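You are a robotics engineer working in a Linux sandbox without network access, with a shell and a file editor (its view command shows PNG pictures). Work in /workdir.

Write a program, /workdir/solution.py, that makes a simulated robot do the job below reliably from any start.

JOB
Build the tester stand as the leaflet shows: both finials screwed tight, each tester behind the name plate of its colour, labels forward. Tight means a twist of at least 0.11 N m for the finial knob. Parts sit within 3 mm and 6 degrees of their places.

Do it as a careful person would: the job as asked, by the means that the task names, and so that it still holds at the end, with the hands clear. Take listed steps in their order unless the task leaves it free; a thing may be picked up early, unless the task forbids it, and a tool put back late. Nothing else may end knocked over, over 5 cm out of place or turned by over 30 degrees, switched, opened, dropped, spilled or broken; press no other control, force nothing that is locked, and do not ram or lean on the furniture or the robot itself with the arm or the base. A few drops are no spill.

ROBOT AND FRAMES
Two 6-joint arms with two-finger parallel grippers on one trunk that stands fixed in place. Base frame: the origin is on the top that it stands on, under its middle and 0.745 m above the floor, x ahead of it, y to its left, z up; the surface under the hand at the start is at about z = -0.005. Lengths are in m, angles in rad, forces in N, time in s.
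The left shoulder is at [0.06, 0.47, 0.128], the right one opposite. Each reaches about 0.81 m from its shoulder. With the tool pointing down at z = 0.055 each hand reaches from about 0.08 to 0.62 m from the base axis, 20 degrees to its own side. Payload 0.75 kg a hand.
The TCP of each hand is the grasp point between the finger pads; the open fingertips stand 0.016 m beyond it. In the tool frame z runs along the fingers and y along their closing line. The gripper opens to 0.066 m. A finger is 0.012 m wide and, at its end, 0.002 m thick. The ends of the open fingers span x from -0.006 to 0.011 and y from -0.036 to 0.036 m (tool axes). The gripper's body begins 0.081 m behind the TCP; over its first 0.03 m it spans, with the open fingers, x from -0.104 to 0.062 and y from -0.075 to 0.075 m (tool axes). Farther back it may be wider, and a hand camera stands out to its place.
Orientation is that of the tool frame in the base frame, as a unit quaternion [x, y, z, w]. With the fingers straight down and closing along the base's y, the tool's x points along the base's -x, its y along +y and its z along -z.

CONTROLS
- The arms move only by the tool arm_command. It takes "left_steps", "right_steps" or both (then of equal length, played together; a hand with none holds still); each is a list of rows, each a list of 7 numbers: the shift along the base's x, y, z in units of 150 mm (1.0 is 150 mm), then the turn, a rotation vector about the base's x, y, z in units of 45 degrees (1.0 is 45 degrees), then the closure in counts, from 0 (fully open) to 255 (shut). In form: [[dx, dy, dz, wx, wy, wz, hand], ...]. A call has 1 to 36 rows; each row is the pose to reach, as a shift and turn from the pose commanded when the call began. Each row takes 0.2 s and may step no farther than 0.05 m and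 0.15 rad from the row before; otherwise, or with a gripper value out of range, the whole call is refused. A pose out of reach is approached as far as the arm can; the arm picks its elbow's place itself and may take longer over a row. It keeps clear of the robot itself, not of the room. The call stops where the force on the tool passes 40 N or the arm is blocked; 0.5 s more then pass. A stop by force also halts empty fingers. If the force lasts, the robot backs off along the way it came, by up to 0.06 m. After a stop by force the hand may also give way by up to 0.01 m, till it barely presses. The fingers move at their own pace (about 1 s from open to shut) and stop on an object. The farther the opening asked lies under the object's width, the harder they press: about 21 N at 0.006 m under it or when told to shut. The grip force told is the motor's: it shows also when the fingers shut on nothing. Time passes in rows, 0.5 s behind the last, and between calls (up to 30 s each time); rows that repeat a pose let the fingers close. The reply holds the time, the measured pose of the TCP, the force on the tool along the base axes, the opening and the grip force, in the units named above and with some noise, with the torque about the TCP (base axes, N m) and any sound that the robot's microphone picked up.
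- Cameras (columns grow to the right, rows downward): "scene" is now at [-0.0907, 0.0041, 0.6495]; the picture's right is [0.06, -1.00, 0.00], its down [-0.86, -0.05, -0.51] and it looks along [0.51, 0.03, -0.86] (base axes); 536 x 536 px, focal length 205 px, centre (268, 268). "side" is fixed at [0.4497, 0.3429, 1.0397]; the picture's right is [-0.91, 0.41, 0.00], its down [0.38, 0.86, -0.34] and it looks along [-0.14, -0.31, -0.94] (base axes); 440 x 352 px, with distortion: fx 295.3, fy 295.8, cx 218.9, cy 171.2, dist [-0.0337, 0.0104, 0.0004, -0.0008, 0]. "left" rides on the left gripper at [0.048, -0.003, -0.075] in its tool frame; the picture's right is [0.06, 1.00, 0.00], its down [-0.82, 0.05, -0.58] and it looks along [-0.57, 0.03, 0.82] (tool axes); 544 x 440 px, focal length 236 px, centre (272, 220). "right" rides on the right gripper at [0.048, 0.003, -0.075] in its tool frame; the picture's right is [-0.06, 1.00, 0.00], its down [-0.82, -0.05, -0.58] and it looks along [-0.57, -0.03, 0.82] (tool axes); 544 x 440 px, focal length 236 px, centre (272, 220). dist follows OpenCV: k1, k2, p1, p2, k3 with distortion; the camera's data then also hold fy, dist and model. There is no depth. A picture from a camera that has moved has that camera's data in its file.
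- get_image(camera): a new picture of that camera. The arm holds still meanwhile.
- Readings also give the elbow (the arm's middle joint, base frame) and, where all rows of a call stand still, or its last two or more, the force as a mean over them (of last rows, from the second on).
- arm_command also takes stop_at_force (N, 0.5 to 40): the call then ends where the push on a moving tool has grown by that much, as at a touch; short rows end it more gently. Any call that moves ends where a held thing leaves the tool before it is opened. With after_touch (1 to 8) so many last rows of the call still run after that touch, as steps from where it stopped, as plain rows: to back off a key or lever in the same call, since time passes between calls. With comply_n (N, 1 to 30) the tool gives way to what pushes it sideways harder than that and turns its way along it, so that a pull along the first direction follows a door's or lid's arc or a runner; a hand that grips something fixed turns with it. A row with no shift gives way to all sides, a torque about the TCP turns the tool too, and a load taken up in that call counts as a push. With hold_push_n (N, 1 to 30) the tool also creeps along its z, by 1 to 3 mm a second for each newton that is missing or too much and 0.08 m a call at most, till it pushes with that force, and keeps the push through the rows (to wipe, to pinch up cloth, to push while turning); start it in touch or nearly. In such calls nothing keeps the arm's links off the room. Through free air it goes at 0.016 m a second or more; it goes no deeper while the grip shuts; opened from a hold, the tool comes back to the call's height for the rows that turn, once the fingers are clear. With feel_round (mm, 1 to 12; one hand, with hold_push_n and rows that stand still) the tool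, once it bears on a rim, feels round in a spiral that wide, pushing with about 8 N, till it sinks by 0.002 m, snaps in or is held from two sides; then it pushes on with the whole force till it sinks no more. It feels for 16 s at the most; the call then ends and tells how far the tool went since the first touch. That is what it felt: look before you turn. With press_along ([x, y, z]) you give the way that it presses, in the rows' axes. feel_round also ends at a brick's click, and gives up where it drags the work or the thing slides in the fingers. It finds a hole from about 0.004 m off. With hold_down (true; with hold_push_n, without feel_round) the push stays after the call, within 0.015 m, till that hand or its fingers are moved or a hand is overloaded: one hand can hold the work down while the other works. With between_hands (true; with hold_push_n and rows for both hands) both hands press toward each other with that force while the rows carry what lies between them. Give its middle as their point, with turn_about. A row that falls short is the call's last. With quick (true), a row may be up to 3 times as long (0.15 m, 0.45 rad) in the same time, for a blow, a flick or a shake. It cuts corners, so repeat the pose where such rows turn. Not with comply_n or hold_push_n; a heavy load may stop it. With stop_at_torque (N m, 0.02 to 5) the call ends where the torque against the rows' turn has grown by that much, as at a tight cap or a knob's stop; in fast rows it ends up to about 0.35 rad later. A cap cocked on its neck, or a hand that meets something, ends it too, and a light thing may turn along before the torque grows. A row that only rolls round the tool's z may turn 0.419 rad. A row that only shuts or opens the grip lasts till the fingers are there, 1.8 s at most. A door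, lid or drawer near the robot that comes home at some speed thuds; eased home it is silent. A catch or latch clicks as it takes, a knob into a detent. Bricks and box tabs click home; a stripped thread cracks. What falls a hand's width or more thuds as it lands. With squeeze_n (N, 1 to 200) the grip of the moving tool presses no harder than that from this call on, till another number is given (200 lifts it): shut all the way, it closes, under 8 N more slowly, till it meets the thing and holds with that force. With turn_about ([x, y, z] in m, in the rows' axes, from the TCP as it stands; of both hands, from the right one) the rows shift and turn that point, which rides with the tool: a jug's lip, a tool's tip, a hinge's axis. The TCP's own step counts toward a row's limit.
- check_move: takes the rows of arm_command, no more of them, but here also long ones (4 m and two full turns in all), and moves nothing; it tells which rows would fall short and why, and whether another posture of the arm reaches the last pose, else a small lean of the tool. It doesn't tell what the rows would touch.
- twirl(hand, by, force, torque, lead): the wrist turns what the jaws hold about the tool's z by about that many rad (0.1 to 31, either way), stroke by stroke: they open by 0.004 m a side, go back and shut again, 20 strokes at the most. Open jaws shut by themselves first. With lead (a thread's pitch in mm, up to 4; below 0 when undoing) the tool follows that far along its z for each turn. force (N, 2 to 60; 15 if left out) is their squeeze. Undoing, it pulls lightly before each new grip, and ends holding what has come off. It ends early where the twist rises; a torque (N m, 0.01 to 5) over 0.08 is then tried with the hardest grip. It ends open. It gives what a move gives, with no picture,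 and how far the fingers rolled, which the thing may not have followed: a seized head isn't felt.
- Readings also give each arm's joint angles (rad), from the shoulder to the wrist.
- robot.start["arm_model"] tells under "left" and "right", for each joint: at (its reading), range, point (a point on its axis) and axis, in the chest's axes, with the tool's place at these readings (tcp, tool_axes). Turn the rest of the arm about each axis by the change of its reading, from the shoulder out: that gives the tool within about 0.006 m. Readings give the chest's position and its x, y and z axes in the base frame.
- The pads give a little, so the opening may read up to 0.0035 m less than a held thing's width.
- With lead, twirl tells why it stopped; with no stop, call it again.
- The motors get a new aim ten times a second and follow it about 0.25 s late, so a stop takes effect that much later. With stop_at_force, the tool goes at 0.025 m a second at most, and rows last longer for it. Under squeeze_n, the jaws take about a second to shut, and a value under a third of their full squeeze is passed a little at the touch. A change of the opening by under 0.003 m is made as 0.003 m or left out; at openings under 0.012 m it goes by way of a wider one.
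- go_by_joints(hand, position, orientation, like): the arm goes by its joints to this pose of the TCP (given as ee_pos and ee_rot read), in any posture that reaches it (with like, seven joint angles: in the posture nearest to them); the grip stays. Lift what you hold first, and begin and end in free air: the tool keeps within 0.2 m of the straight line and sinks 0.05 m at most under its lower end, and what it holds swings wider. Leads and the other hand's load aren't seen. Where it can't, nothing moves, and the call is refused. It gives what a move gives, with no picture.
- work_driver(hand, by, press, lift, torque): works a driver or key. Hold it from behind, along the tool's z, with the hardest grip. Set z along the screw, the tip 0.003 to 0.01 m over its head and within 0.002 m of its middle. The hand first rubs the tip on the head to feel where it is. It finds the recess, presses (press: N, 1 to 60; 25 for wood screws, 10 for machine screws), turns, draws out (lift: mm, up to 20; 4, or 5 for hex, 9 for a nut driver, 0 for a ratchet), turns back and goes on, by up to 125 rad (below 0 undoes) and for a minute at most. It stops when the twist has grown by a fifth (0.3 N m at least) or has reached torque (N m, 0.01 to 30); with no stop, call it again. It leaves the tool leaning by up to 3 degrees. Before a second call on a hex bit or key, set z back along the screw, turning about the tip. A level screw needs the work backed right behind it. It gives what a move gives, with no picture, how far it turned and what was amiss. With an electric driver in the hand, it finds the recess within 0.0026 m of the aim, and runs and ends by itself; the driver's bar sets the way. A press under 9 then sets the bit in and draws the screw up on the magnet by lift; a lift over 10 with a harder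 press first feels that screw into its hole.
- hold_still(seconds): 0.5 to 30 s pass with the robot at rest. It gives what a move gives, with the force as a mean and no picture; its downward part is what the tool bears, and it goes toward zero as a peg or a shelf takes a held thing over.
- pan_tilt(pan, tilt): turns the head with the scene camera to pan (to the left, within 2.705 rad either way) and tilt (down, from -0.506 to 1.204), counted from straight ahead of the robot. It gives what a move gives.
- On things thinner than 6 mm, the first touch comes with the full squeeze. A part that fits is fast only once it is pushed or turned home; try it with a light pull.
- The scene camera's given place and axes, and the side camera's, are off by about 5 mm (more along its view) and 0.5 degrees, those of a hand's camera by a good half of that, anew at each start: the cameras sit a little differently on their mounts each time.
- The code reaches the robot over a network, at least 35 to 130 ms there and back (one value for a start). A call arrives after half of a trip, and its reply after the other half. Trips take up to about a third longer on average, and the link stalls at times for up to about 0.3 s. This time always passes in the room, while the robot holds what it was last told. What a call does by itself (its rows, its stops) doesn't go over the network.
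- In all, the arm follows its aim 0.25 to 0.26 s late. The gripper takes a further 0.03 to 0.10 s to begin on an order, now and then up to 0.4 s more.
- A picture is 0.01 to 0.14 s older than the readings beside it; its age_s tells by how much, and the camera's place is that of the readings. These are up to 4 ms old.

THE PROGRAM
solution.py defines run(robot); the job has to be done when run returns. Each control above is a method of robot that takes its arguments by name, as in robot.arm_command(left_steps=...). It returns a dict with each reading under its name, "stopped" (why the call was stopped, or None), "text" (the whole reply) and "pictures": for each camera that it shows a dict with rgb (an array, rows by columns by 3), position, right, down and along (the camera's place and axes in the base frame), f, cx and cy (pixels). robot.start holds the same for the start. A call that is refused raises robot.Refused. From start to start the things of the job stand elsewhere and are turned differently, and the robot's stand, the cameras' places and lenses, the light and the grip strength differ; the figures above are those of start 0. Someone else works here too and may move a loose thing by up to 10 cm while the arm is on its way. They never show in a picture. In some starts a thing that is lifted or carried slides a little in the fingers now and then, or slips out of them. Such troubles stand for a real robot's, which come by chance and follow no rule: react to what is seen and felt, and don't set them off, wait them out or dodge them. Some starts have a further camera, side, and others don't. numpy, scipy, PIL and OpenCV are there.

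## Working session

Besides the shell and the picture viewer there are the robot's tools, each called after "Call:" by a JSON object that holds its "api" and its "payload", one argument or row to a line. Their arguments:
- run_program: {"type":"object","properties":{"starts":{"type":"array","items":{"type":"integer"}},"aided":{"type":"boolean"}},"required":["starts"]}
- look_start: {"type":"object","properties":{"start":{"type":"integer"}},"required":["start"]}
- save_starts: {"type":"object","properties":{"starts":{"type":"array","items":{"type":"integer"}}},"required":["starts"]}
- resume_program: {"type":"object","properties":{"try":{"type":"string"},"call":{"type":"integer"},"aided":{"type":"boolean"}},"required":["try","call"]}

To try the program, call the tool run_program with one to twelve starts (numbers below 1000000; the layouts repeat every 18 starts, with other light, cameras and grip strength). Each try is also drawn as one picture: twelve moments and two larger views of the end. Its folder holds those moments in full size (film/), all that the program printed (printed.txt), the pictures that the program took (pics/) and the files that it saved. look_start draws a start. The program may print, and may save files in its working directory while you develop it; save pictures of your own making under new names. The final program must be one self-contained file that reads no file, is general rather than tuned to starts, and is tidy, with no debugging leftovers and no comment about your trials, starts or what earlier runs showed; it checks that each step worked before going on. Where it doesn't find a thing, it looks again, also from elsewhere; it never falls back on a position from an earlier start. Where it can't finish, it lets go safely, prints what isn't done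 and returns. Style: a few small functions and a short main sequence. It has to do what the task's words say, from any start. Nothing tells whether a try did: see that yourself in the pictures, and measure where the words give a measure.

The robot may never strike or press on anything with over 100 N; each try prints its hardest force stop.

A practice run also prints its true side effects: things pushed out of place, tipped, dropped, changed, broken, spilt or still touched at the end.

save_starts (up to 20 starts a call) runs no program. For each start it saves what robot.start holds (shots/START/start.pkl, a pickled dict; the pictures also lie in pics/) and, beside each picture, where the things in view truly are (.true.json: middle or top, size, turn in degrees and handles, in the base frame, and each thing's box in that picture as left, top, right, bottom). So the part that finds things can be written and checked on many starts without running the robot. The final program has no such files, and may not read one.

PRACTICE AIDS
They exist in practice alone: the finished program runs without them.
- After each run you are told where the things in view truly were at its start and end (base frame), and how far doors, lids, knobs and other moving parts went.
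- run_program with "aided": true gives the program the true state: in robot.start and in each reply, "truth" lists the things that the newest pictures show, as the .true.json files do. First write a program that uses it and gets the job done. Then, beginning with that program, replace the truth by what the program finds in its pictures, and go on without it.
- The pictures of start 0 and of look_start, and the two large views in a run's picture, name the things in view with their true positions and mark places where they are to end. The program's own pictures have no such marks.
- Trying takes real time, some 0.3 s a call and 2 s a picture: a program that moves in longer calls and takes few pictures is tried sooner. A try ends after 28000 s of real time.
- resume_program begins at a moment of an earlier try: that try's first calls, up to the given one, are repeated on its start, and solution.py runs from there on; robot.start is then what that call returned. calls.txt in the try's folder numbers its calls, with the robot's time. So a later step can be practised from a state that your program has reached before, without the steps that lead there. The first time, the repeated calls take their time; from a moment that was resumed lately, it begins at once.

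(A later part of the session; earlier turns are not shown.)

```bash
cd /workdir && ls && wc -l src/*.py dev.py smoke.py
```

```text
__pycache__
build.sh
cal1.pkl
dev.py
ed.py
kin.py
lay.py
lg.sh
lib0.py
meas.py
meas2.py
meas3.py
meas4.py
meas5.py
meas6.py
mont.py
montage.py
o1.txt
o2.txt
pics
runs
shots
smoke.py
solution.py
src
src_v1
start0
t1.py
t10.py
t11.py
t12.py
t13.py
t14.py
t15.py
t2.py
t3.py
t4.py
t5.py
t6.py
t7.py
t8.py
t9.py
tools.py
twirl.txt
v
x_ctl.py
x_noise.py
x_noise2.py
  162 src/a_geometry.py
   45 src/b_parts.py
  173 src/c_vision.py
   61 src/d_kinematics.py
  186 src/e_arm.py
  101 src/f_cell.py
  150 src/g_finding.py
  121 src/h_survey.py
  151 src/i_planning.py
  228 src/j_handling.py
   42 src/z_main.py
   82 dev.py
   49 smoke.py
 1551 total
```

```bash
cd /workdir && cat src/a_geometry.py src/b_parts.py src/d_kinematics.py src/e_arm.py
```

```text
"""Builds the counter tester stand of the leaflet with two arms.

Lengths are in mm and poses are 4 x 4 matrices in the base frame. Things are located by fitting
their outlines to the pictures; the arms are calibrated in the same way against the plinth.
"""
from collections import namedtuple
from contextlib import suppress
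from itertools import product

import cv2
import numpy as np
from numpy.linalg import inv, norm
from scipy.optimize import least_squares
from scipy.spatial import ConvexHull
from scipy.spatial.distance import cdist
from scipy.spatial.transform import Rotation

RNG = np.random.default_rng(0)
DEG = np.pi / 180


class Trouble(Exception):
    """A step did not work out."""


# ---------------------------------------------------------------- poses

def twist(v):
    """The pose with the shift v[:3] and the rotation vector v[3:]."""
    pose = np.eye(4)
    pose[:3, :3] = cv2.Rodrigues(np.array(v[3:], float))[0]
    pose[:3, 3] = v[:3]
    return pose


def untwist(pose):
    return np.r_[pose[:3, 3], Rotation.from_matrix(pose[:3, :3]).as_rotvec()]


def shift(x=0., y=0., z=0.):
    return twist([x, y, z, 0, 0, 0])


def turn(x=0., y=0., z=0.):
    """A turn about one axis, in degrees."""
    return twist([0, 0, 0, x * DEG, y * DEG, z * DEG])


def apply(pose, points):
    return np.asarray(points) @ pose[:3, :3].T + pose[:3, 3]


def difference(to, start):
    """Shift and rotation vector from one pose to another, in base axes."""
    return np.r_[to[:3, 3] - start[:3, 3], untwist(to @ inv(start))[3:]]


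def moved(pose, by):
    """The pose after a shift and a turn about its own origin, in base axes."""
    result = twist(by) @ pose
    result[:3, 3] = pose[:3, 3] + by[:3]
    return result


def heading(pose):
    return np.arctan2(pose[1, 0], pose[0, 0]) / DEG


def level(pose, height):
    """The pose stood upright at this height."""
    return shift(*pose[:2, 3], height) @ turn(z=heading(pose))


def is_upright(pose):
    return pose[2, 2] > 0.95


def unit(v):
    return v / (norm(v, axis=-1, keepdims=True) + 1e-12)


def spread(mm, degrees):
    """How far a pose may be off along and about its three axes."""
    return np.r_[np.broadcast_to(mm, 3), np.broadcast_to(degrees, 3) * DEG] + 1e-5


# ---------------------------------------------------------------- shapes

def box(x, y, z):
    """Corners of a box; each side is given as a range or as a size about zero."""
    return np.array(list(product(*[s if np.ndim(s) else (-s / 2, s / 2) for s in (x, y, z)])), float)


def circle(x, y, z, radius, count=24):
    a = np.arange(count) * 2 * np.pi / count
    return np.c_[x + radius * np.cos(a), y + radius * np.sin(a), np.full(count, z)]


def rectangle(x, y, z, length, width):
    return np.array([(-1, -1, 0), (1, -1, 0), (1, 1, 0), (-1, 1, 0)]) * [length / 2, width / 2, 0] + [x, y, z]


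def lathe(*profile):
    return np.vstack([circle(0, 0, z, radius) for radius, z in profile])


def dark_patch(loop, normal=(0, 0, 1)):
    """Edges of a dark patch on a face; the loop runs anticlockwise as seen from outside."""
    return [(a, b, normal, normal) for a, b in zip(loop, np.roll(loop, -1, axis=0))]


class Shape:
    """Convex pieces, marks on them and inner points (`core`) at which the thing's colour shows.

    An edge is two ends and the normals of its two faces.
    """

    def __init__(self, pieces, core=None, marks=(), sunk=0.):
        edges, self.planes, self.core, self.sunk = [], [], core, sunk
        for points in pieces:
            hull = ConvexHull(points)
            self.planes.append(np.unique(hull.equations.round(4), axis=0))
            normals = hull.equations[:, :3]
            for (face, corner), other in np.ndenumerate(hull.neighbors):
                if face < other and normals[face] @ normals[other] < 0.9999:
                    a, b = points[np.delete(hull.simplices[face], corner)]
                    edges.append((a, b, normals[face], normals[other]))
        self.edges = np.array(edges + list(marks), float)
        self.is_mark = np.arange(len(self.edges)) >= len(edges)
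        self.is_sharp = (self.edges[:, 2] * self.edges[:, 3]).sum(1) < 0.3
        points = np.vstack([*pieces] + [np.linspace(a, b, 2 + int(norm(b - a) / 4)) for a, b, *_ in edges])
        self.points = points[np.unique(points // 5, axis=0, return_index=True)[1]]
        self.middle = (points.min(0) + points.max(0)) / 2
        self.radius = norm(points - self.middle, axis=1).max()

    def distance(self, points):
        """Distance of points from the shape (less than the true one off a corner), negative inside."""
        return np.min([(points @ p[:, :3].T + p[:, 3]).max(1) for p in self.planes], axis=0)

    def hides(self, eye, points, swell):
        """Which points the shape, swollen by so much, hides from the eye."""
        hidden = np.zeros(len(points), bool)
        rays = points - eye
        along = np.clip(rays @ (self.middle - eye) / (rays * rays).sum(1), 0, 1)
        near = norm(eye + rays * along[:, None] - self.middle, axis=1) < self.radius + swell
        for planes in self.planes if near.any() else ():
            rate = rays[near] @ planes[:, :3].T + 1e-9
            meet = (swell - planes[:, :3] @ eye - planes[:, 3]) / rate
            enter, leave = np.where(rate < 0, meet, 0).max(1), np.where(rate > 0, meet, 1).min(1)
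            hidden[near] |= enter < leave
        return hidden



def clearance(solids, others, enough):
    """The least gap between two lists of (shape, pose), or `enough` if it is wider."""
    for (a, at), (b, bt) in product(solids, others):
        if norm(at[:3, :3] @ a.middle + at[:3, 3] - bt[:3, :3] @ b.middle - bt[:3, 3]) < a.radius + b.radius + enough:
            pose = inv(bt) @ at
            if b.distance(apply(pose, [a.middle]))[0] < a.radius + enough:
                enough = min(enough, b.distance(apply(pose, a.points)).min(), a.distance(apply(inv(pose), b.points)).min())
    return enough


# ---------------------------------------------------------------- the parts and the robot's body
# A part's origin is the middle of its foot; its x runs to the right and its front faces -y.

CHAMFER = 1.25


def openings(z, wells, rectangles):
    loops = [circle(x, y, z - CHAMFER, 15.6) for x, y in wells]
    loops += [rectangle(x, y, z - CHAMFER, *size) for x, y, *size in rectangles]
    return [edge for loop in loops for edge in dark_patch(loop)]


PLINTH = Shape([box(260, 176, (0, 32))], sunk=CHAMFER, marks=openings(
    32, [(x, -37) for x in (-75, 0, 75)],
    [(x, -72, 41.1, 3.5) for x in (-75, 0, 75)] + [(x, 70, 18.4, 22.4) for x in (-112, 112)] + [(0, 25, 190.8, 56.8)]))
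RISER = Shape([box(190, 56, (0, 36))], box(100, 20, (10, 30)), sunk=CHAMFER, marks=openings(
    36, [(x, 8) for x in (-64, 0, 64)], [(x, -19.5, 41.1, 3.5) for x in (-64, 64)]))
POST = Shape([box(18, 22, (0, 189)), lathe((3, 189), (3, 197))], box(8, 12, (90, 170)), marks=[
    edge for side in (turn(y=90), turn(z=180) @ turn(y=90))
    for edge in dark_patch(apply(side, rectangle(-152.5, 0, 9, 73, 4)), side[:3, 2])])
HEADER = Shape([box(214, 3, (0, 72))], box(190, 0, (20, 66)))
PLATE = Shape([box(40, 3, (0, 28))], box(33, 0, (14, 25)))
FINIAL = Shape([lathe((11.9, 0), (11.9, 13), (10.25, 16.2), (6.5, 19), (2, 20))], circle(0, 0, 10, 6, 6),
               marks=dark_patch(circle(0, 0, 0, 3, 12)[::-1], (0, 0, -1)))
TESTER = Shape([lathe((15, 0), (15, 60.5), (8, 66)), lathe((9, 66), (9, 77)), lathe((5.9, 77), (5.9, 88))],
               box(14, 14, (12, 56)))
CUP = Shape([lathe((15, 0), (15, 54.5)), lathe((10, 54.5), (10, 94))], box(12, 12, (8, 25)))
ROUND = (FINIAL, TESTER, CUP)
LABEL_SPAN = 68  # degrees from the middle of a tester's label to its edges
MATS = {"left": Shape([box(239, 271, (0, 14))]), "right": Shape([box(238, 260, (0, 14))])}
LEAFLET = Shape([apply(turn(x=-30), box(420, 2, (0, 297)))])
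TABLE = Shape([box(1216, 792, (-2, 0))])
WALLS = Shape([box((615, 700), 900, (0, 900)), box((-700, -630), 900, (0, 900)), box(1400, (400, 500), (0, 900))])
UNEXPLORED = Shape([box((120, 620), (-400, 400), (0, 200)), box((300, 620), (-560, 0), (0, 200)), box((530, 800), 900, (0, 280))])
POLE = Shape([lathe((50, -20), (50, 55)), np.vstack([circle(15, 0, 40, 28), circle(-110, 0, 650, 28)])])

FINGER = Shape([np.array([(7.7, 0, 16), (7.7, 2, 16), (-3.5, 0, 12), (-3.5, 2, 12), (13, 0, -10), (-10, 0, -12), (-22, 5, -58),
                          (-24, 24, -54), (22, 8, -67), (27, 31, -52), *box(44, (8, 28), (-81, -80))])])
PALM = Shape([box(48, 150, (-104, -81)), box((-104, -20), 46, (-138, -88)), box((20, 62), 26, (-102, -68)),
              box(56, 68, (-215, -100))])
LOWER_LINK = Shape([box((-320, 25), 64, 56)])
UPPER_LINK = Shape([np.vstack([lathe((28, 100), (28, 320)), box((40, 85), 90, (275, 325))])])
ARM_BASE = Shape([box((-200, 104), 208, (-20, 20)), lathe((90, 20), (90, 90), (60, 160))])

# ---------------------------------------------------------------- kinematics

UPPER_ARM, FOREARM, HAND_LENGTH = (59.6, 0., 300.), 300., 199.7
JOINT_RANGE = np.array([[-3.05, -1.81, 0.04, -3.05, 0.2, -3.05], [3.05, 1.22, 3.1, 3.05, 2.19, 3.05]])
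# Usual sizes of an arm's errors: joint zeros, sag, base place, link lengths, camera mount.
ERROR_SIZES = np.r_[0.03, 0.015, 0.02, [0.05] * 3, [2e-5] * 4, [3.] * 3, [1.] * 2, spread(3, 0.3)]


def pointing(azimuth, tilt, roll=0.):
    """A tool that points down, tilted towards an azimuth. Unrolled, its camera looks that way."""
    return turn(z=azimuth) @ turn(y=180 - tilt) @ turn(z=roll)


class Linkage:
    """An arm's geometry: as its motors read it, and with its calibrated errors."""

    def __init__(self, shoulder):
        self.shoulder = np.array(shoulder, float)
        self.errors = np.zeros(len(ERROR_SIZES))

    def chain(self, q, longer=(0, 0)):
        """Frames of the shoulder, elbow, forearm, wrist and tool."""
        shoulder = shift(*self.shoulder) @ turn(z=q[0] / DEG) @ turn(y=q[1] / DEG)
        elbow = shoulder @ twist([*np.add(UPPER_ARM, [0, 0, longer[0]]), 0, q[2] - np.pi / 2, 0])
        forearm = elbow @ twist([FOREARM + longer[1], 0, 0, q[3], 0, 0])
        wrist = forearm @ turn(y=q[4] / DEG + 90)
        return shoulder, elbow, forearm, wrist, wrist @ twist([0, 0, HAND_LENGTH, 0, 0, q[5]])

    def read_pose(self, q):
        return self.chain(q)[-1]

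    def read_joints(self, pose):
        """The joint angles that read as this pose, elbow up; out of reach, the arm is stretched."""
        x, y, z = apply(pose, [0, 0, -HAND_LENGTH]) - self.shoulder
        upper, span = norm(UPPER_ARM), norm([x, y, z])
        crank = np.arctan2(UPPER_ARM[0], UPPER_ARM[2])
        at_shoulder = np.arccos(np.clip((upper ** 2 + span ** 2 - FOREARM ** 2) / (2 * upper * span), -1, 1))
        bend = np.arccos(np.clip((span ** 2 - upper ** 2 - FOREARM ** 2) / (2 * upper * FOREARM), -1, 1))
        q = [np.arctan2(y, x), np.arctan2(np.hypot(x, y), z) - at_shoulder - crank, bend + crank]
        r = turn(y=90 - (q[1] + q[2]) / DEG) @ turn(z=-q[0] / DEG) @ pose
        return np.r_[q, np.arctan2(r[1, 2], -r[2, 2]), np.arccos(np.clip(r[0, 2], -1, 1)), np.arctan2(r[0, 1], -r[0, 0])]

    def true_pose(self, q):
        zeros, sag, base, longer, _ = np.split(self.errors, [6, 10, 13, 15])
        *joints, tool = self.chain(q)
        arms = [(joint[:2, axis], tool[:2, 3] - joint[:2, 3]) for joint, axis in zip(joints, (1, 1, 0, 1))]
        levers = [axis[1] * out[0] - axis[0] * out[1] for axis, out in arms]
        return shift(*base) @ self.chain(q + zeros + np.r_[0, sag * levers, 0], longer)[-1]

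    def joints_for(self, pose, rounds=3):
        """The joint readings at which the tool truly has this pose."""
        wish = pose
        for _ in range(rounds):
            q = self.read_joints(wish) - self.errors[:6]
            wish = moved(wish, difference(pose, self.true_pose(q)))
        return self.read_joints(wish) - self.errors[:6]

    def allows(self, q, margin=0.):
        """Whether the joints are in range, with the elbow well short of straight."""
        return q[2] > 0.5 + 2 * margin and (q > JOINT_RANGE[0] + margin).all() and (q < JOINT_RANGE[1] - margin).all()


# ---------------------------------------------------------------- an arm

OPEN = 66.
TRAVEL_GAP = 25.
FRICTION_LEAD = np.array([5, 11, 7, 1, 1.5, 4]) * 1e-3  # how far each joint trails its aim, rad
UP = np.array([0., 0., 1.])
CLEAR_SIGHT = np.array([-0.33, 0, 0.94])  # the camera's ray that passes the fingertips, tool axes


def camera_pose(picture):
    axes = Rotation.from_matrix(np.c_[picture["right"], picture["down"], picture["along"]])
    return twist(np.r_[np.multiply(picture["position"], 1000), axes.as_rotvec()])


def hand_solids(tool, width):
    return [(FINGER, tool @ np.diag([1, side, 1, 1]) @ shift(y=width / 2)) for side in (1, -1)] + [(PALM, tool)]


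class Arm:
    """Moves an arm by its true poses, making up for the give and friction of its joints."""

    def __init__(self, cell, side, sign):
        self.cell, self.side, self.sign = cell, side, sign
        self.links = Linkage((60, 470 * sign, 128))
        self.home = self.links.read_joints(shift(290, 420 * sign, 300) @ pointing(0, 5))
        self.mount = inv(self.reading) @ camera_pose(cell.readings["pictures"][side])
        self.aim, self.lead = self.q, np.zeros(6)
        self.opening, self.load, self.grip = OPEN, None, None
        self.white = np.full(3, 180, np.float32)

    @property
    def reading(self):
        place, quaternion = (self.cell.readings[self.side + name] for name in ("_ee_pos", "_ee_rot"))
        return twist(np.r_[np.multiply(place, 1000), Rotation.from_quat(quaternion).as_rotvec()])

    @property
    def q(self):
        return self.links.read_joints(self.reading)

    @property
    def pose(self):
        return self.links.true_pose(self.q)

    @property
    def width(self):
        return 1000 * self.cell.readings[self.side + "_gripper_width"]

    @property
    def other(self):
        return self.cell.arms[self.sign > 0]

    def camera(self, q):
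        return self.links.true_pose(q) @ self.mount @ twist(self.links.errors[-6:])

    def bearing(self, point):
        x, y, _ = point - self.links.shoulder
        return np.arctan2(y, x) / DEG

    def solids(self, q, width=None):
        """The fingers, the palm, the links and what the hand holds."""
        tool = self.links.true_pose(q)
        held = [(self.load.shape, tool @ self.grip)] if self.load else []
        upper, _, lower, *_ = self.links.chain(q + self.links.errors[:6])
        return hand_solids(tool, width or self.width) + [(LOWER_LINK, lower), (UPPER_LINK, upper)] + held

    def between(self, a, b, step):
        """Joint angles from a to b, at most `step` apart for the tool."""
        move = difference(self.links.read_pose(b), self.links.read_pose(a))
        count = int(np.ceil(max(norm(move[:3]) / step, norm(move[3:]) / 0.14, abs(b - a).max() / 0.2)))
        stops = np.linspace(a, b, count + 1)
        return [b] if count < 2 else [q for pair in zip(stops, stops[1:]) for q in self.between(*pair, step)]

    def follow(self, path, step=40, rest=2):
        """Goes through a list of joint angles, then stands still for `rest` rows."""
        aims, last = [self.aim], self.q
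        for q in path:
            moving = abs(q - last) > 2e-3
            self.lead, last = np.where(moving, FRICTION_LEAD * np.sign(q - last), self.lead), np.where(moving, q, last)
            aims += self.between(aims[-1], q + self.lead, step)
        aims = aims[1:] + aims[-1:] * rest
        for chunk in np.array_split(aims, 1 + (len(aims) - 1) // 36):
            start = self.links.read_pose(self.aim)
            moves = [difference(self.links.read_pose(q), start) / np.repeat([150, 45 * DEG], 3) for q in chunk]
            rows = [move.tolist() + [round(255 * (1 - self.opening / OPEN))] for move in moves]
            reply = self.cell.call("arm_command", **{self.side + "_steps": rows})
            self.aim = chunk[-1]
            if reply["stopped"] or "out of reach" in reply["text"]:
                self.aim, self.lead = self.q, np.zeros(6)
                raise Trouble(f"the {self.side} arm did not get there ({reply['stopped'] or 'out of reach'})")

    def trim(self):
        """Notes that the arm is in free air, so that its aim is where it stands."""
        self.aim = self.q + self.lead

    def slide(self, pose, step=15, rest=2):
        """Moves the tool in a straight line."""
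        start = self.pose
        move = difference(pose, start)
        shares = np.linspace(0, 1, 2 + int(norm(move[:3]) / step))[1:]
        self.follow([self.links.joints_for(moved(start, move * share)) for share in shares], rest=rest)

    def approach(self, pose, point=(0, 0, 0), way=UP, within=0.6):
        """Comes down along `way` in ever shorter steps, till a point of the tool is where the pose puts it.

        The large joints stick when they reverse, so small misses are made up by leaning the tool.
        """
        pivot, wrist = pose @ shift(*point), [0, 0, -HAND_LENGTH]
        for wanted in (30, 17, 9, 4, 1.5, 0.5, 0, 0, 0):
            self.trim()
            miss = difference(self.pose @ shift(*point), pivot)
            left = miss[2] / way[2]
            if left < 1.3 and norm(miss[:2]) < within and abs(miss[5]) < 0.7 * within * DEG:
                return
            if wanted < 2 or left > wanted + 3:
                x, y, _ = apply(self.pose, wrist) - apply(pose, wrist) - way * max(left, 0)
                lean = np.array([0, 0, 0, -y, x, 0]) / (apply(pose, wrist)[2] - pivot[2, 3])
                leaning = moved(pivot, lean * (norm(lean) < 0.8 * DEG)) @ inv(shift(*point))
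                self.slide(shift(*way * np.clip(left, 0, wanted) + UP * np.clip(left, -1.5, 0)) @ leaning, step=5)

    def route(self, goal):
        """A way to these joint angles that keeps clear of everything, grown from both of its ends."""
        start, others = self.q, self.cell.obstacles(self)
        ends = [(q, self.cell.gap(self.solids(q), others, TRAVEL_GAP) - 2) for q in (start, goal)]

        def is_clear(a, b):
            for q in RNG.permutation(self.between(a, b, 20)):
                needed = min(TRAVEL_GAP - attempt / 30, *[gap + 60 * norm((q - end)[:3]) for end, gap in ends])
                if self.cell.gap(self.solids(q), others, needed) < needed:
                    return False
            return True

        outward, inward = trees = [[start]], [[goal]]
        pairs = [(outward[0], inward[0])]
        for attempt in range(450):
            for one, other in pairs:
                if is_clear(one[-1], other[-1]):
                    return one[1:] + other[::-1]
            tree, far, wild = trees[attempt % 2], trees[1 - attempt % 2], attempt >= 10
            path, pairs = tree[RNG.integers(len(tree)) if wild else -1], []
            q = path[-1] + (far[0][0] - path[-1]) * RNG.random(6) * (wild and RNG.random() < 0.3)
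            hop = 45 * UP + wild * RNG.normal(size=3) * 50
            q = self.links.read_joints(shift(*hop) @ self.links.read_pose(q))
            if self.links.allows(q, 0.11) and is_clear(path[-1], q):
                tree.append(path + [q])
                nearest = min(far, key=lambda other: norm((other[-1] - q) * [3, 3, 3, 1, 1, 0.3]))
                pairs = [(outward[-1], inward[-1]), (nearest, tree[-1]) if attempt % 2 else (tree[-1], nearest)]
        raise Trouble(f"no free way for the {self.side} arm")

    def travel(self, goal):
        stops = [self.q] + self.route(goal)
        path = stops[:1] + [q for pair in zip(stops, stops[1:]) for q in self.between(*pair, 35)]
        self.follow(path[1:-1] + [goal + (path[-2] - goal) * share for share in (0.4, 0.1, 0)], step=48)
        self.trim()

    def park(self):
        if abs(self.q - self.home).max() > 0.1:
            self.travel(self.home)

    def photograph(self):
        picture = self.cell.robot.get_image(camera=self.side)["pictures"][self.side]
        q = self.links.read_joints(camera_pose(picture) @ inv(self.mount))
        fingers = hand_solids(self.links.true_pose(q), self.width)[:2]
        view = View(picture, self.camera(q), fingers + self.other.solids(self.other.q)[:5])
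        view.arm, view.q = self, q
        return view

    def look_at(self, points, distance, swing=0., tilt=0., roll=0., avoid=()):
        """A picture of some points, from a free stand near the one given that shows most of them."""
        others, points = self.cell.obstacles(self), np.atleast_2d(points)
        target, self.opening = points.mean(0), OPEN
        for attempt in range(800):
            far, side, lean, spin = [distance, swing, tilt, roll] + RNG.normal(size=4) * [4, 4, 2, 4] * attempt ** 0.5
            tool = pointing(self.bearing(target) + side, lean, spin)
            q = self.links.joints_for(shift(*target - apply(tool, self.mount[:3, 3] + far * CLEAR_SIGHT)) @ tool, 0)
            if self.links.allows(q, 0.1):
                eye, body = self.camera(q)[:3, 3], self.solids(q, OPEN)
                sights = points + 35 * unit(eye - points)
                hidden = np.any([shape.hides(apply(inv(pose), eye), apply(inv(pose), sights), 3)
                                 for shape, pose in others if shape is not UNEXPLORED], axis=0)
                if (hidden.mean() <= attempt / 400 and self.cell.gap(body, others, TRAVEL_GAP) >= TRAVEL_GAP
                        and clearance(body, avoid, 45) >= 45):
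                    self.travel(q)
                    return self.photograph()
        raise Trouble(f"the {self.side} camera cannot get a view")
```

```bash
cd /workdir && cat src/c_vision.py src/f_cell.py src/g_finding.py
```

```text
# ---------------------------------------------------------------- pictures

PIXEL_ERROR, MODEL_ERROR = 0.4, 0.3


class View:
    """A picture with its camera's pose and the parts of the robot that may be in the way."""

    def __init__(self, picture, pose, screens=()):
        self.pose, self.screens = pose, list(screens)
        self.focal, self.centre = picture["f"], np.array([picture["cx"], picture["cy"]]) - 0.5
        self.rgb = cv2.GaussianBlur(np.asarray(picture["rgb"], np.float32), (0, 0), 0.7)
        self.size = np.array(self.rgb.shape[1::-1])
        self.tone = np.log(self.rgb + 40)
        dx, dy = (cv2.Sobel(self.tone, -1, *order) / 8 for order in ((1, 0), (0, 1)))
        doubled = np.dstack([(dx * dx - dy * dy).sum(2), (2 * dx * dy).sum(2)])
        doubled /= (dx * dx + dy * dy).sum(2, keepdims=True) + 0.035 ** 2
        self.edge_fields = {blur: cv2.GaussianBlur(doubled, (0, 0), blur) for blur in (0.7, 1.5, 3, 5)}

    def correct(self, pose):
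        self.screens = [(shape, pose @ inv(self.pose) @ at) for shape, at in self.screens]
        self.pose = pose

    def project(self, points):
        local = (points - self.pose[:3, 3]) @ self.pose[:3, :3]
        return local[..., :2] / np.maximum(local[..., 2:], 1e-3) * self.focal + self.centre

    def sees(self, points, screens):
        """Which points lie in the picture and behind none of the (shape, pose) screens."""
        pixels = self.project(points)
        seen = ((pixels > 3) & (pixels < self.size - 4)).all(1)
        for shape, pose in self.screens + list(screens):
            back = inv(pose)
            seen[seen] = ~shape.hides(apply(back, self.pose[:3, 3]), apply(back, points[seen]), 1.0)
        return seen

    def colours(self, points):
        """Hue, saturation and brightness at rows of points."""
        return cv2.split(cv2.cvtColor(sample(self.rgb, self.project(points)) / self.arm.white, cv2.COLOR_RGB2HSV))

    def likeness(self, points, hue):
        """How well each row of points shows this hue, or black if it is None."""
        h, s, v = self.colours(points)
        if hue is None:
            return np.clip((0.4 - v) / 0.15, 0, 1).mean(1)
        return (np.clip(s / 0.3, 0, 1) * np.exp(-(((h - hue + 180) % 360 - 180) / 30) ** 4)).mean(1)


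def sample(image, pixels):
    return cv2.remap(image, pixels.astype(np.float32), None, cv2.INTER_LINEAR)


class Outline:
    """Points along the edges that a view shows of a shape, and how a twist in `frame` moves them."""

    def __init__(self, view, shape, pose, frame=None, screens=None, most=500):
        eye = apply(inv(pose), view.pose[:3, 3])
        a, b, one, other = shape.edges.transpose(1, 0, 2)
        facing = np.array([(unit(eye - a) * normal).sum(1) for normal in (one, other)])
        shown = (facing.prod(0) < 0) | (facing.min(0) > 0.2 * shape.is_mark) & (shape.is_mark | shape.is_sharp)
        a, along = a[shown], (b - a)[shown]
        ends = np.r_[0, np.cumsum(norm(unit(a - eye) - unit(a + along - eye), axis=1) * view.focal + 1e-6)]
        places = np.interp(np.arange(1, ends[-1], max(2.5, ends[-1] / most)), ends, np.arange(len(ends)))
        edge = places.astype(int)
        points = a[edge] + along[edge] * (places - edge)[:, None]
        seen = ~shape.hides(eye, points, -0.2 - shape.sunk)
        if screens is not None:
            seen &= view.sees(apply(pose, points), screens)
        points, edge = points[seen], edge[seen]
        self.view, self.is_mark = view, shape.is_mark[shown][edge]
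        self.points = apply(pose, points)
        self.pixels = view.project(self.points)
        self.tangent = unit(view.project(apply(pose, points + 0.01 * unit(along[edge]))) - self.pixels)
        self.normal = self.tangent[:, ::-1] * [-1, 1]
        if frame is not None:
            local = apply(inv(frame), self.points)
            self.motion = np.array([view.project(apply(frame @ twist(step), local)) - self.pixels
                                    for step in np.eye(6) * 1e-5]) / 1e-5

    def agreement(self, pixels, blur):
        """For each set of pixels, how many of the points lie there on an edge of their direction."""
        x, y = self.normal.T
        field = sample(self.view.edge_fields[blur], pixels)
        return field.reshape(len(pixels), -1) @ np.c_[x * x - y * y, 2 * x * y].ravel().astype(np.float32)

    def measure(self, reach):
        """Per point: its motion across the edge and the offset of the picture's edge, in units of
        their error, and a weight. Errors along an outline are alike, so it counts for few points."""
        steps = np.arange(-reach - 0.5, reach + 0.6, 0.25)
        line = self.pixels[:, None] + self.normal[:, None] * steps[:, None]
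        profile = sum(sample(self.view.tone, line + k * self.tangent[:, None]) for k in (-1, 0, 1)) / 3
        level = np.exp(profile)
        rise = (level[:, 4:] - level[:, :-4]) / level.mean(1, keepdims=True)
        strength = norm(rise, axis=2) * (~self.is_mark[:, None] | (rise.sum(2) > 0))
        steps = steps[2:-2]
        peak = (strength * np.exp(-0.5 * (steps / reach) ** 2)).argmax(1)
        top = strength[np.arange(len(peak)), peak]
        crest = np.maximum(strength - 0.6 * top[:, None], 1e-9) * (abs(steps - steps[peak, None]) < 1.3)
        weight = top ** 2 / (top ** 2 + 0.05 ** 2) * (abs(steps[peak]) < reach) * min(1, 20 / len(peak))
        error = np.hypot(PIXEL_ERROR, MODEL_ERROR * self.view.focal / norm(self.points - self.view.pose[:3, 3], axis=1))
        return ((self.motion * self.normal).sum(2) / error).T, crest @ steps / crest.sum(1) / error, weight


class Fit:
    """The pose near a guess at which a shape's edges match the views.

    `slack` tells how far the guess may be off, along and about the axes of `frame`. `quality`
    is the share of the visible edges that the pictures bear out.
    """

    def __init__(self, shape, guess, views, slack, screens=(), frame=None):
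        self.shape, self.guess, self.views, self.slack, self.screens = shape, guess, views, slack, screens
        self.frame = guess if frame is None else frame
        self.offset, self.information = np.zeros(6), np.zeros((6, 6))
        self.move(0)
        if self.count:
            self.search()
        for reach in (3, 2, 2):
            if self.count:
                self.refine(reach)
        self.quality = sum(o.agreement(o.pixels[None], 0.7)[0] for o in self.outlines) / (self.count + 10)

    def move(self, by):
        self.offset = self.offset + by
        frame = self.frame @ twist(self.offset)
        self.pose = frame @ inv(self.frame) @ self.guess
        outlines = [Outline(view, self.shape, self.pose, frame, self.screens) for view in self.views]
        self.outlines = [outline for outline in outlines if len(outline.pixels)]
        self.count = sum(len(outline.pixels) for outline in self.outlines)

    def search(self):
        """Narrows a cloud of random twists down on ever less blurred edges."""
        blur = max(np.median(norm(o.motion.T * self.slack, axis=(0, 2))) for o in self.outlines) / 2
        mean, scatter = np.zeros(6), np.eye(6)
        for level in [b for b in (5, 5, 3, 3, 1.5) if b < blur] + [1.5, 0.7]:
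            cloud = mean + RNG.normal(size=(1500 if level > 2 else 400, 6)) @ np.linalg.cholesky(scatter).T
            score = sum(o.agreement(o.pixels + np.tensordot(cloud * self.slack, o.motion, 1), level)
                        for o in self.outlines)
            best = cloud[np.argsort(-score * np.exp(-0.01 * (cloud ** 2).sum(1)))[:25]]
            mean, scatter = best[:8].mean(0), 1.5 * np.cov(best.T) + 1e-6 * np.eye(6)
        self.move(mean * self.slack)

    def refine(self, reach):
        motion, offset, weight = map(np.concatenate, zip(*[o.measure(reach) for o in self.outlines]))
        step = np.zeros(6)
        for _ in range(5):
            trust = weight / (1 + ((offset - motion @ step) / (0.6 * reach)) ** 2)
            self.information = motion.T @ (motion * trust[:, None])
            step = np.linalg.solve(self.information + np.diag(self.slack ** -2.),
                                   motion.T @ (offset * trust) - self.offset / self.slack ** 2)
        self.move(step)



def grid(reach, step):
    """Level shifts out to a reach along x and y."""
    return np.array(list(product(*[np.arange(-far, far + 1, step) for far in np.broadcast_to(reach, 2)], [0.])))


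def sweep(shape, poses, shifts, views, blur, most, screens=(), hues=()):
    """How well the views' edges bear out each pose (rows) after each shift (columns)."""
    middles = np.mean([apply(pose, shape.middle) for pose in poses], axis=0) + shifts
    shown = [(view, view.sees(middles, screens)) for view in views]
    shown = sorted(shown, key=lambda entry: -entry[1].mean() / norm(entry[0].pose[:3, 3] - middles.mean(0)))[:6]
    scores = np.zeros((len(poses), len(shifts)))
    for (view, seen), (score, pose) in product(shown, zip(scores, poses)):
        if seen.any():
            outline = Outline(view, shape, shift(*shifts[seen].mean(0)) @ pose, most=most)
            pixels = view.project(outline.points + (shifts[seen] - shifts[seen].mean(0))[:, None])
            colour = np.prod([0.2 + view.likeness(apply(pose, shape.core) + shifts[seen, None], hue) for hue in hues], axis=0)
            score[seen] += colour * outline.agreement(pixels, blur) / len(outline.points)
    return scores / (1 + sum(seen for _, seen in shown))


# ---------------------------------------------------------------- the workplace

HUES = {"amber": 38, "pink": 335, "green": 112, "blue": 208, "purple": 260}
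BRASS, WALNUT, BLACK = 43, 20, None
POCKET_DEPTH, SOCKET_DEPTH, GROOVE_DEPTH, SLOT_DEPTH, WELL_DEPTH, STUD_LENGTH = 7, 26, 73, 10, 14, 8
# A pose for a thing, so deep in its holder.
Spot = namedtuple("Spot", "pose depth holder")


class Thing:
    """A part: where it is, and its seat, which lies `depth` deep under a point of its base."""

    def __init__(self, name, shape, hue=None, base=None, at=(0, 0, 0), depth=0):
        self.name, self.shape, self.hue = name, shape, hue
        self.base, self.at, self.depth = base, at, depth
        self.pose, self.sunk, self.holder, self.is_tight = None, 0, None, False
        self.last_known, self.failed_grips = (340, -250, 0), []

    @property
    def spot(self):
        return Spot(self.pose, self.sunk, self.holder)

    @property
    def seat(self):
        return Spot(self.base.pose @ shift(*self.at) @ shift(z=-self.depth), self.depth, self.base)

    @property
    def is_done(self):
        if self.holder is not self.base or not self.sunk:
            return False
        off = inv(self.seat.pose) @ self.pose
        return norm(off[:2, 3]) < 8 and {TESTER: abs(heading(off)) < 3.5, FINIAL: self.is_tight}.get(self.shape, True)


class Cell:
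    """The robot and what it knows of the things before it."""

    def __init__(self, robot):
        self.robot, self.readings = robot, robot.start
        self.arms = [Arm(self, "left", 1), Arm(self, "right", -1)]
        plinth = self.plinth = Thing("plinth", PLINTH)
        riser = self.riser = Thing("riser", RISER, WALNUT, plinth, (0, 25, 32), POCKET_DEPTH)
        self.posts = [Thing(f"{side} post", POST, BRASS, plinth, (x, 70, 32), SOCKET_DEPTH)
                      for side, x in (("left", -112), ("right", 112))]
        self.header = Thing("header card", HEADER, BLACK, plinth, (0, 70, 221 - SOCKET_DEPTH), GROOVE_DEPTH)
        self.finials = [Thing(f"finial of the {post.name}", FINIAL, BRASS, post, (0, 0, 197), STUD_LENGTH)
                        for post in self.posts]
        back, front = {"blue": -64, "purple": 64}, {"amber": -75, "pink": 0, "green": 75}
        self.plates = [Thing(f"{colour} plate", PLATE, HUES[colour], base, (x, y, z), SLOT_DEPTH)
                       for row, base, y, z in ((back, riser, -19.5, 36), (front, plinth, -72, 32))
                       for colour, x in reversed(row.items())]
        self.testers = [Thing(f"{colour} tester", TESTER, HUES[colour], base, (x, y, z), WELL_DEPTH)
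                        for row, base, y, z in ((back, riser, 8, 36), (front, plinth, -37, 32))
                        for colour, x in row.items()]
        self.cup = Thing("blotter cup", CUP, BLACK, riser, (0, 8, 36), WELL_DEPTH)
        self.things = [plinth, riser, *self.posts, self.header, *self.finials, *self.plates,
                       self.testers[0], self.cup, *self.testers[1:]]
        self.body = [(POLE, shift())] + [(ARM_BASE, shift(*arm.links.shoulder[:2])) for arm in self.arms]
        self.scenery, self.table = list(self.body), 0.

    def call(self, control, **arguments):
        try:
            self.readings = getattr(self.robot, control)(**arguments)
        except self.robot.Refused as refusal:
            raise Trouble(f"the robot refused a move ({refusal})")
        return self.readings

    def solids(self, *but):
        held = [arm.load for arm in self.arms]
        return self.scenery + [(t.shape, t.pose) for t in self.things if t.pose is not None and t not in (*but, *held)]

    def loads(self):
        return [(arm.load.shape, arm.pose @ arm.grip) for arm in self.arms if arm.load not in (None, self.plinth)]

    def obstacles(self, arm):
        return self.solids() + arm.other.solids(arm.other.q)

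    def gap(self, solids, others, enough):
        lowest = min((shape.points @ pose[2, :3]).min() + pose[2, 3] for shape, pose in solids)
        return clearance(solids, others, min(enough, lowest - self.table))

    def move(self, thing, pose):
        """Notes a thing's new pose; what it holds goes with it."""
        for other in self.things:
            if other.holder is thing:
                self.move(other, pose @ inv(thing.pose) @ other.pose)
        thing.pose = pose

    def lose(self, thing, pose):
        """Notes that a thing, last known at this pose, has to be looked for."""
        for other in self.things:
            if other.holder is thing:
                self.lose(other, other.pose)
        thing.pose, thing.sunk, thing.holder, thing.last_known = None, 0, None, (*pose[:2, 3], 20)

    def overview(self, pan=0.):
        self.call("pan_tilt", pan=pan, tilt=1.0)
        picture = self.robot.get_image(camera="scene")["pictures"]["scene"]
        return View(picture, camera_pose(picture), [solid for arm in self.arms for solid in arm.solids(arm.q)])


# ---------------------------------------------------------------- finding things

TRAY_SLOTS = {POST: ("right", [(-75, 100), (75, 100)]), HEADER: ("left", [(0, 106)]),
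              PLATE: ("left", [(-72, -41), (0, -41), (72, -41), (-40, -106), (40, -106)])}
IN_SLOT = spread([1.5, 1.5, 0.5], [1, 1, 0.7])


def best_fit(shape, guesses, views, slack, screens=()):
    return max((Fit(shape, guess, views, slack, screens) for guess in guesses), key=lambda fit: fit.quality)


def find_large(shape, view, around, reach, angles, height_slack=0.):
    """The best fit of an upright shape within reach of a point."""
    poses, shifts = [shift(*around) @ turn(z=angle) for angle in angles], grid(reach, 6)
    scores = sweep(shape, poses, shifts, [view], 0.7, 200)
    guesses = [shift(*shifts[scores[i].argmax()]) @ poses[i] for i in np.argsort(-scores.max(1))[:6]]
    return best_fit(shape, guesses, [view], spread([4, 4, height_slack], [0, 0, 2]))


def surface_height(cell, points, *but):
    """Height of the table, mat, plinth or riser under each point."""
    height = np.full(len(points), cell.table)
    for shape, pose in cell.solids(*but):
        if shape in (PLINTH, RISER, *MATS.values()):
            over = shape.distance(apply(inv(pose), points) * [1, 1, 0] + shape.middle) < 0
            height[over] = np.maximum(height[over], pose[2, 3] + 2 * shape.middle[2])
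    return height


def resting(shape, attitude):
    """The pose in which a shape rests on the origin in this attitude."""
    x, y, _ = apply(attitude, shape.middle)
    return shift(-x, -y, -apply(attitude, shape.points)[:, 2].min()) @ attitude


def attitudes(shape, step):
    """The ways in which a shape can stand, and those in which it can lie."""
    headings = [turn(z=angle) for angle in range(0, 360, step)]
    standing = {TESTER: [turn()], CUP: [turn()], FINIAL: [turn(), turn(x=180)], RISER: headings, POST: headings}
    rolls = (90,) if shape in ROUND else (0, 90) if shape is POST else (0,)
    return standing.get(shape, []), [level @ turn(x=-90) @ turn(z=roll) for level, roll in product(headings, rolls)]


def looseness(shape, pose, mm):
    """The slack of a thing that rests at a pose: it slides and swivels, but hardly tilts."""
    up = abs(pose[2, :3])
    return spread(mm - up * (mm - 1), (1 + 3 * up) * [1, 1, shape not in ROUND])


def likely_poses(cell, thing, poses, views):
    """The four shifts of these poses over the table that the views bear out best."""
    step, blur = (3, 0.7) if thing.shape.radius < 30 else (4, 1.5)
    found = []
    for tile in grid((288, 528), 96) + (320, -20, 0):
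        shifts = tile + grid(48, step)
        shifts[:, 2] = surface_height(cell, shifts)
        scores = sweep(thing.shape, poses, shifts, views, blur, 40, cell.solids(), [thing.hue])
        found.append(np.c_[scores.max(0), scores.argmax(0), shifts])
    found = np.vstack(found)
    for _ in range(4):
        best = found[found[:, 0].argmax()]
        yield shift(*best[2:]) @ poses[int(best[1])]
        found = found[norm(found[:, 2:4] - best[2:4], axis=1) > 20]


def showing(cell, thing, pose, views):
    """The nearest views that would show the thing at this pose."""
    core = apply(pose, thing.shape.core)
    views = [view for view in views if view.sees(core, cell.solids(thing)).mean() > 0.4]
    return sorted(views, key=lambda view: norm(view.pose[:3, 3] - core[0]))[:6]


def confirm(cell, thing, guesses, views, slack=None):
    """Takes the guess for the thing's pose at which outline and colour fit best, if they fit."""
    best = 0.4
    for guess in guesses:
        near, loose = showing(cell, thing, guess, views), looseness(thing.shape, guess, 2.5) if slack is None else slack
        fit = Fit(thing.shape, guess, near, loose, cell.solids(thing), guess @ shift(*thing.shape.middle * (slack is None)))
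        colour = sum(view.likeness(apply(fit.pose, [thing.shape.core]), thing.hue)[0] for view in near) / (len(near) + 0.1)
        log("   ", thing.name, "colour %.2f q %.2f" % (colour, fit.quality), len(near), fit.pose[:3, 3], fit.pose[2, 2].round(2))  # LOG
        if fit.quality * min(1, colour / 0.35) > best:
            best, thing.pose = fit.quality * min(1, colour / 0.35), fit.pose
    return best > 0.4


def find_loose(cell, thing, views):
    """Looks all over the table for a thing that stands or lies loose."""
    shape = thing.shape
    for group in filter(None, attitudes(shape, 10)):
        guesses = list(likely_poses(cell, thing, [resting(shape, one) for one in group], views))
        if confirm(cell, thing, guesses + [guess @ turn(z=180) for guess in guesses if shape is RISER], views):
            if shape is FINIAL:
                middle, (standing, lying) = shift(*apply(thing.pose, shape.middle)), attitudes(shape, 20)
                confirm(cell, thing, [shift(z=z) @ middle @ one @ shift(*-shape.middle) for one, z in
                                      [*product(standing, (-5, 0, 5)), *product(lying, [0])]], views)
            return True
    return False


def find(cell, thing, views):
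    """Looks for a thing in the slots of its tray, in its seat and loose."""
    side, slots = TRAY_SLOTS.get(thing.shape, ("left", []))
    spots = [Spot(dict(cell.scenery)[MATS[side]] @ shift(x, y, 14 - SLOT_DEPTH), SLOT_DEPTH, None) for x, y in slots]
    spots += [thing.seat] if thing.base.pose is not None else []
    taken = [pose[:3, 3] for shape, pose in cell.solids() if shape is thing.shape]
    spots = [spot for spot in spots if all(norm(spot.pose[:3, 3] - place) > 15 for place in taken)]
    if confirm(cell, thing, [spot.pose for spot in spots], views, IN_SLOT):
        _, thing.sunk, thing.holder = min(spots, key=lambda spot: norm(spot.pose - thing.pose))
    elif not find_loose(cell, thing, views):
        return
    if thing.shape is TESTER and is_upright(thing.pose):
        thing.pose = thing.pose @ turn(z=read_label(cell, thing, thing.pose, views))


def read_label(cell, tester, pose, views):
    """The angle about its axis from a tester's front, at this pose, to where the views show its label."""
    angles = np.arange(-180, 180, 1.)
    outward = np.c_[np.sin(angles * DEG), -np.cos(angles * DEG), 0 * angles]
    points = apply(pose, 15 * outward[:, None] + np.outer([14, 17, 57, *range(28, 50, 3)], [0, 0, 1]))
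    pale = 1e-5 * np.cos(angles * DEG)
    for view in views:
        eye = apply(inv(pose), view.pose[:3, 3]) - [0, 0, 40]
        facing = (outward * unit(eye * [1, 1, 0] - 15 * outward)).sum(1)
        seen = view.sees(points.reshape(-1, 3), cell.solids(tester)).reshape(len(angles), -1) & (facing > 0.5)[:, None]
        if seen[:, :3].sum() > 20:
            saturation = view.colours(points)[1]
            paleness = np.clip(1.5 - 3 * saturation / np.percentile(saturation[:, :3][seen[:, :3]], 70), -1, 1)
            pale += (seen * paleness)[:, 3:].mean(1) * (facing - 0.5) * norm(eye[:2]) * 1e4 / norm(eye) ** 3
    score = (np.cos((angles[:, None] - angles) * DEG) > np.cos(LABEL_SPAN * DEG)) @ pale
    return angles[score.argmax()]


def track(cell, thing, views, slack):
    """Corrects a thing's pose from views that show enough of it."""
    fit = Fit(thing.shape, thing.pose, views, slack, cell.solids(thing) + cell.loads())
    if fit.quality > 0.45 and fit.count > 40:
        cell.move(thing, fit.pose)
        return True
    return False


def align(cell, view):
    """Corrects a view's camera so that it shows the plinth where that is known to be."""
    fit = Fit(PLINTH, cell.plinth.pose, [view], spread(2, 0.3), cell.solids(cell.plinth) + cell.loads(), view.pose)
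    if fit.quality > 0.45 and fit.count > 40:
        view.correct(cell.plinth.pose @ inv(fit.pose) @ view.pose)
        return True
    return False
```

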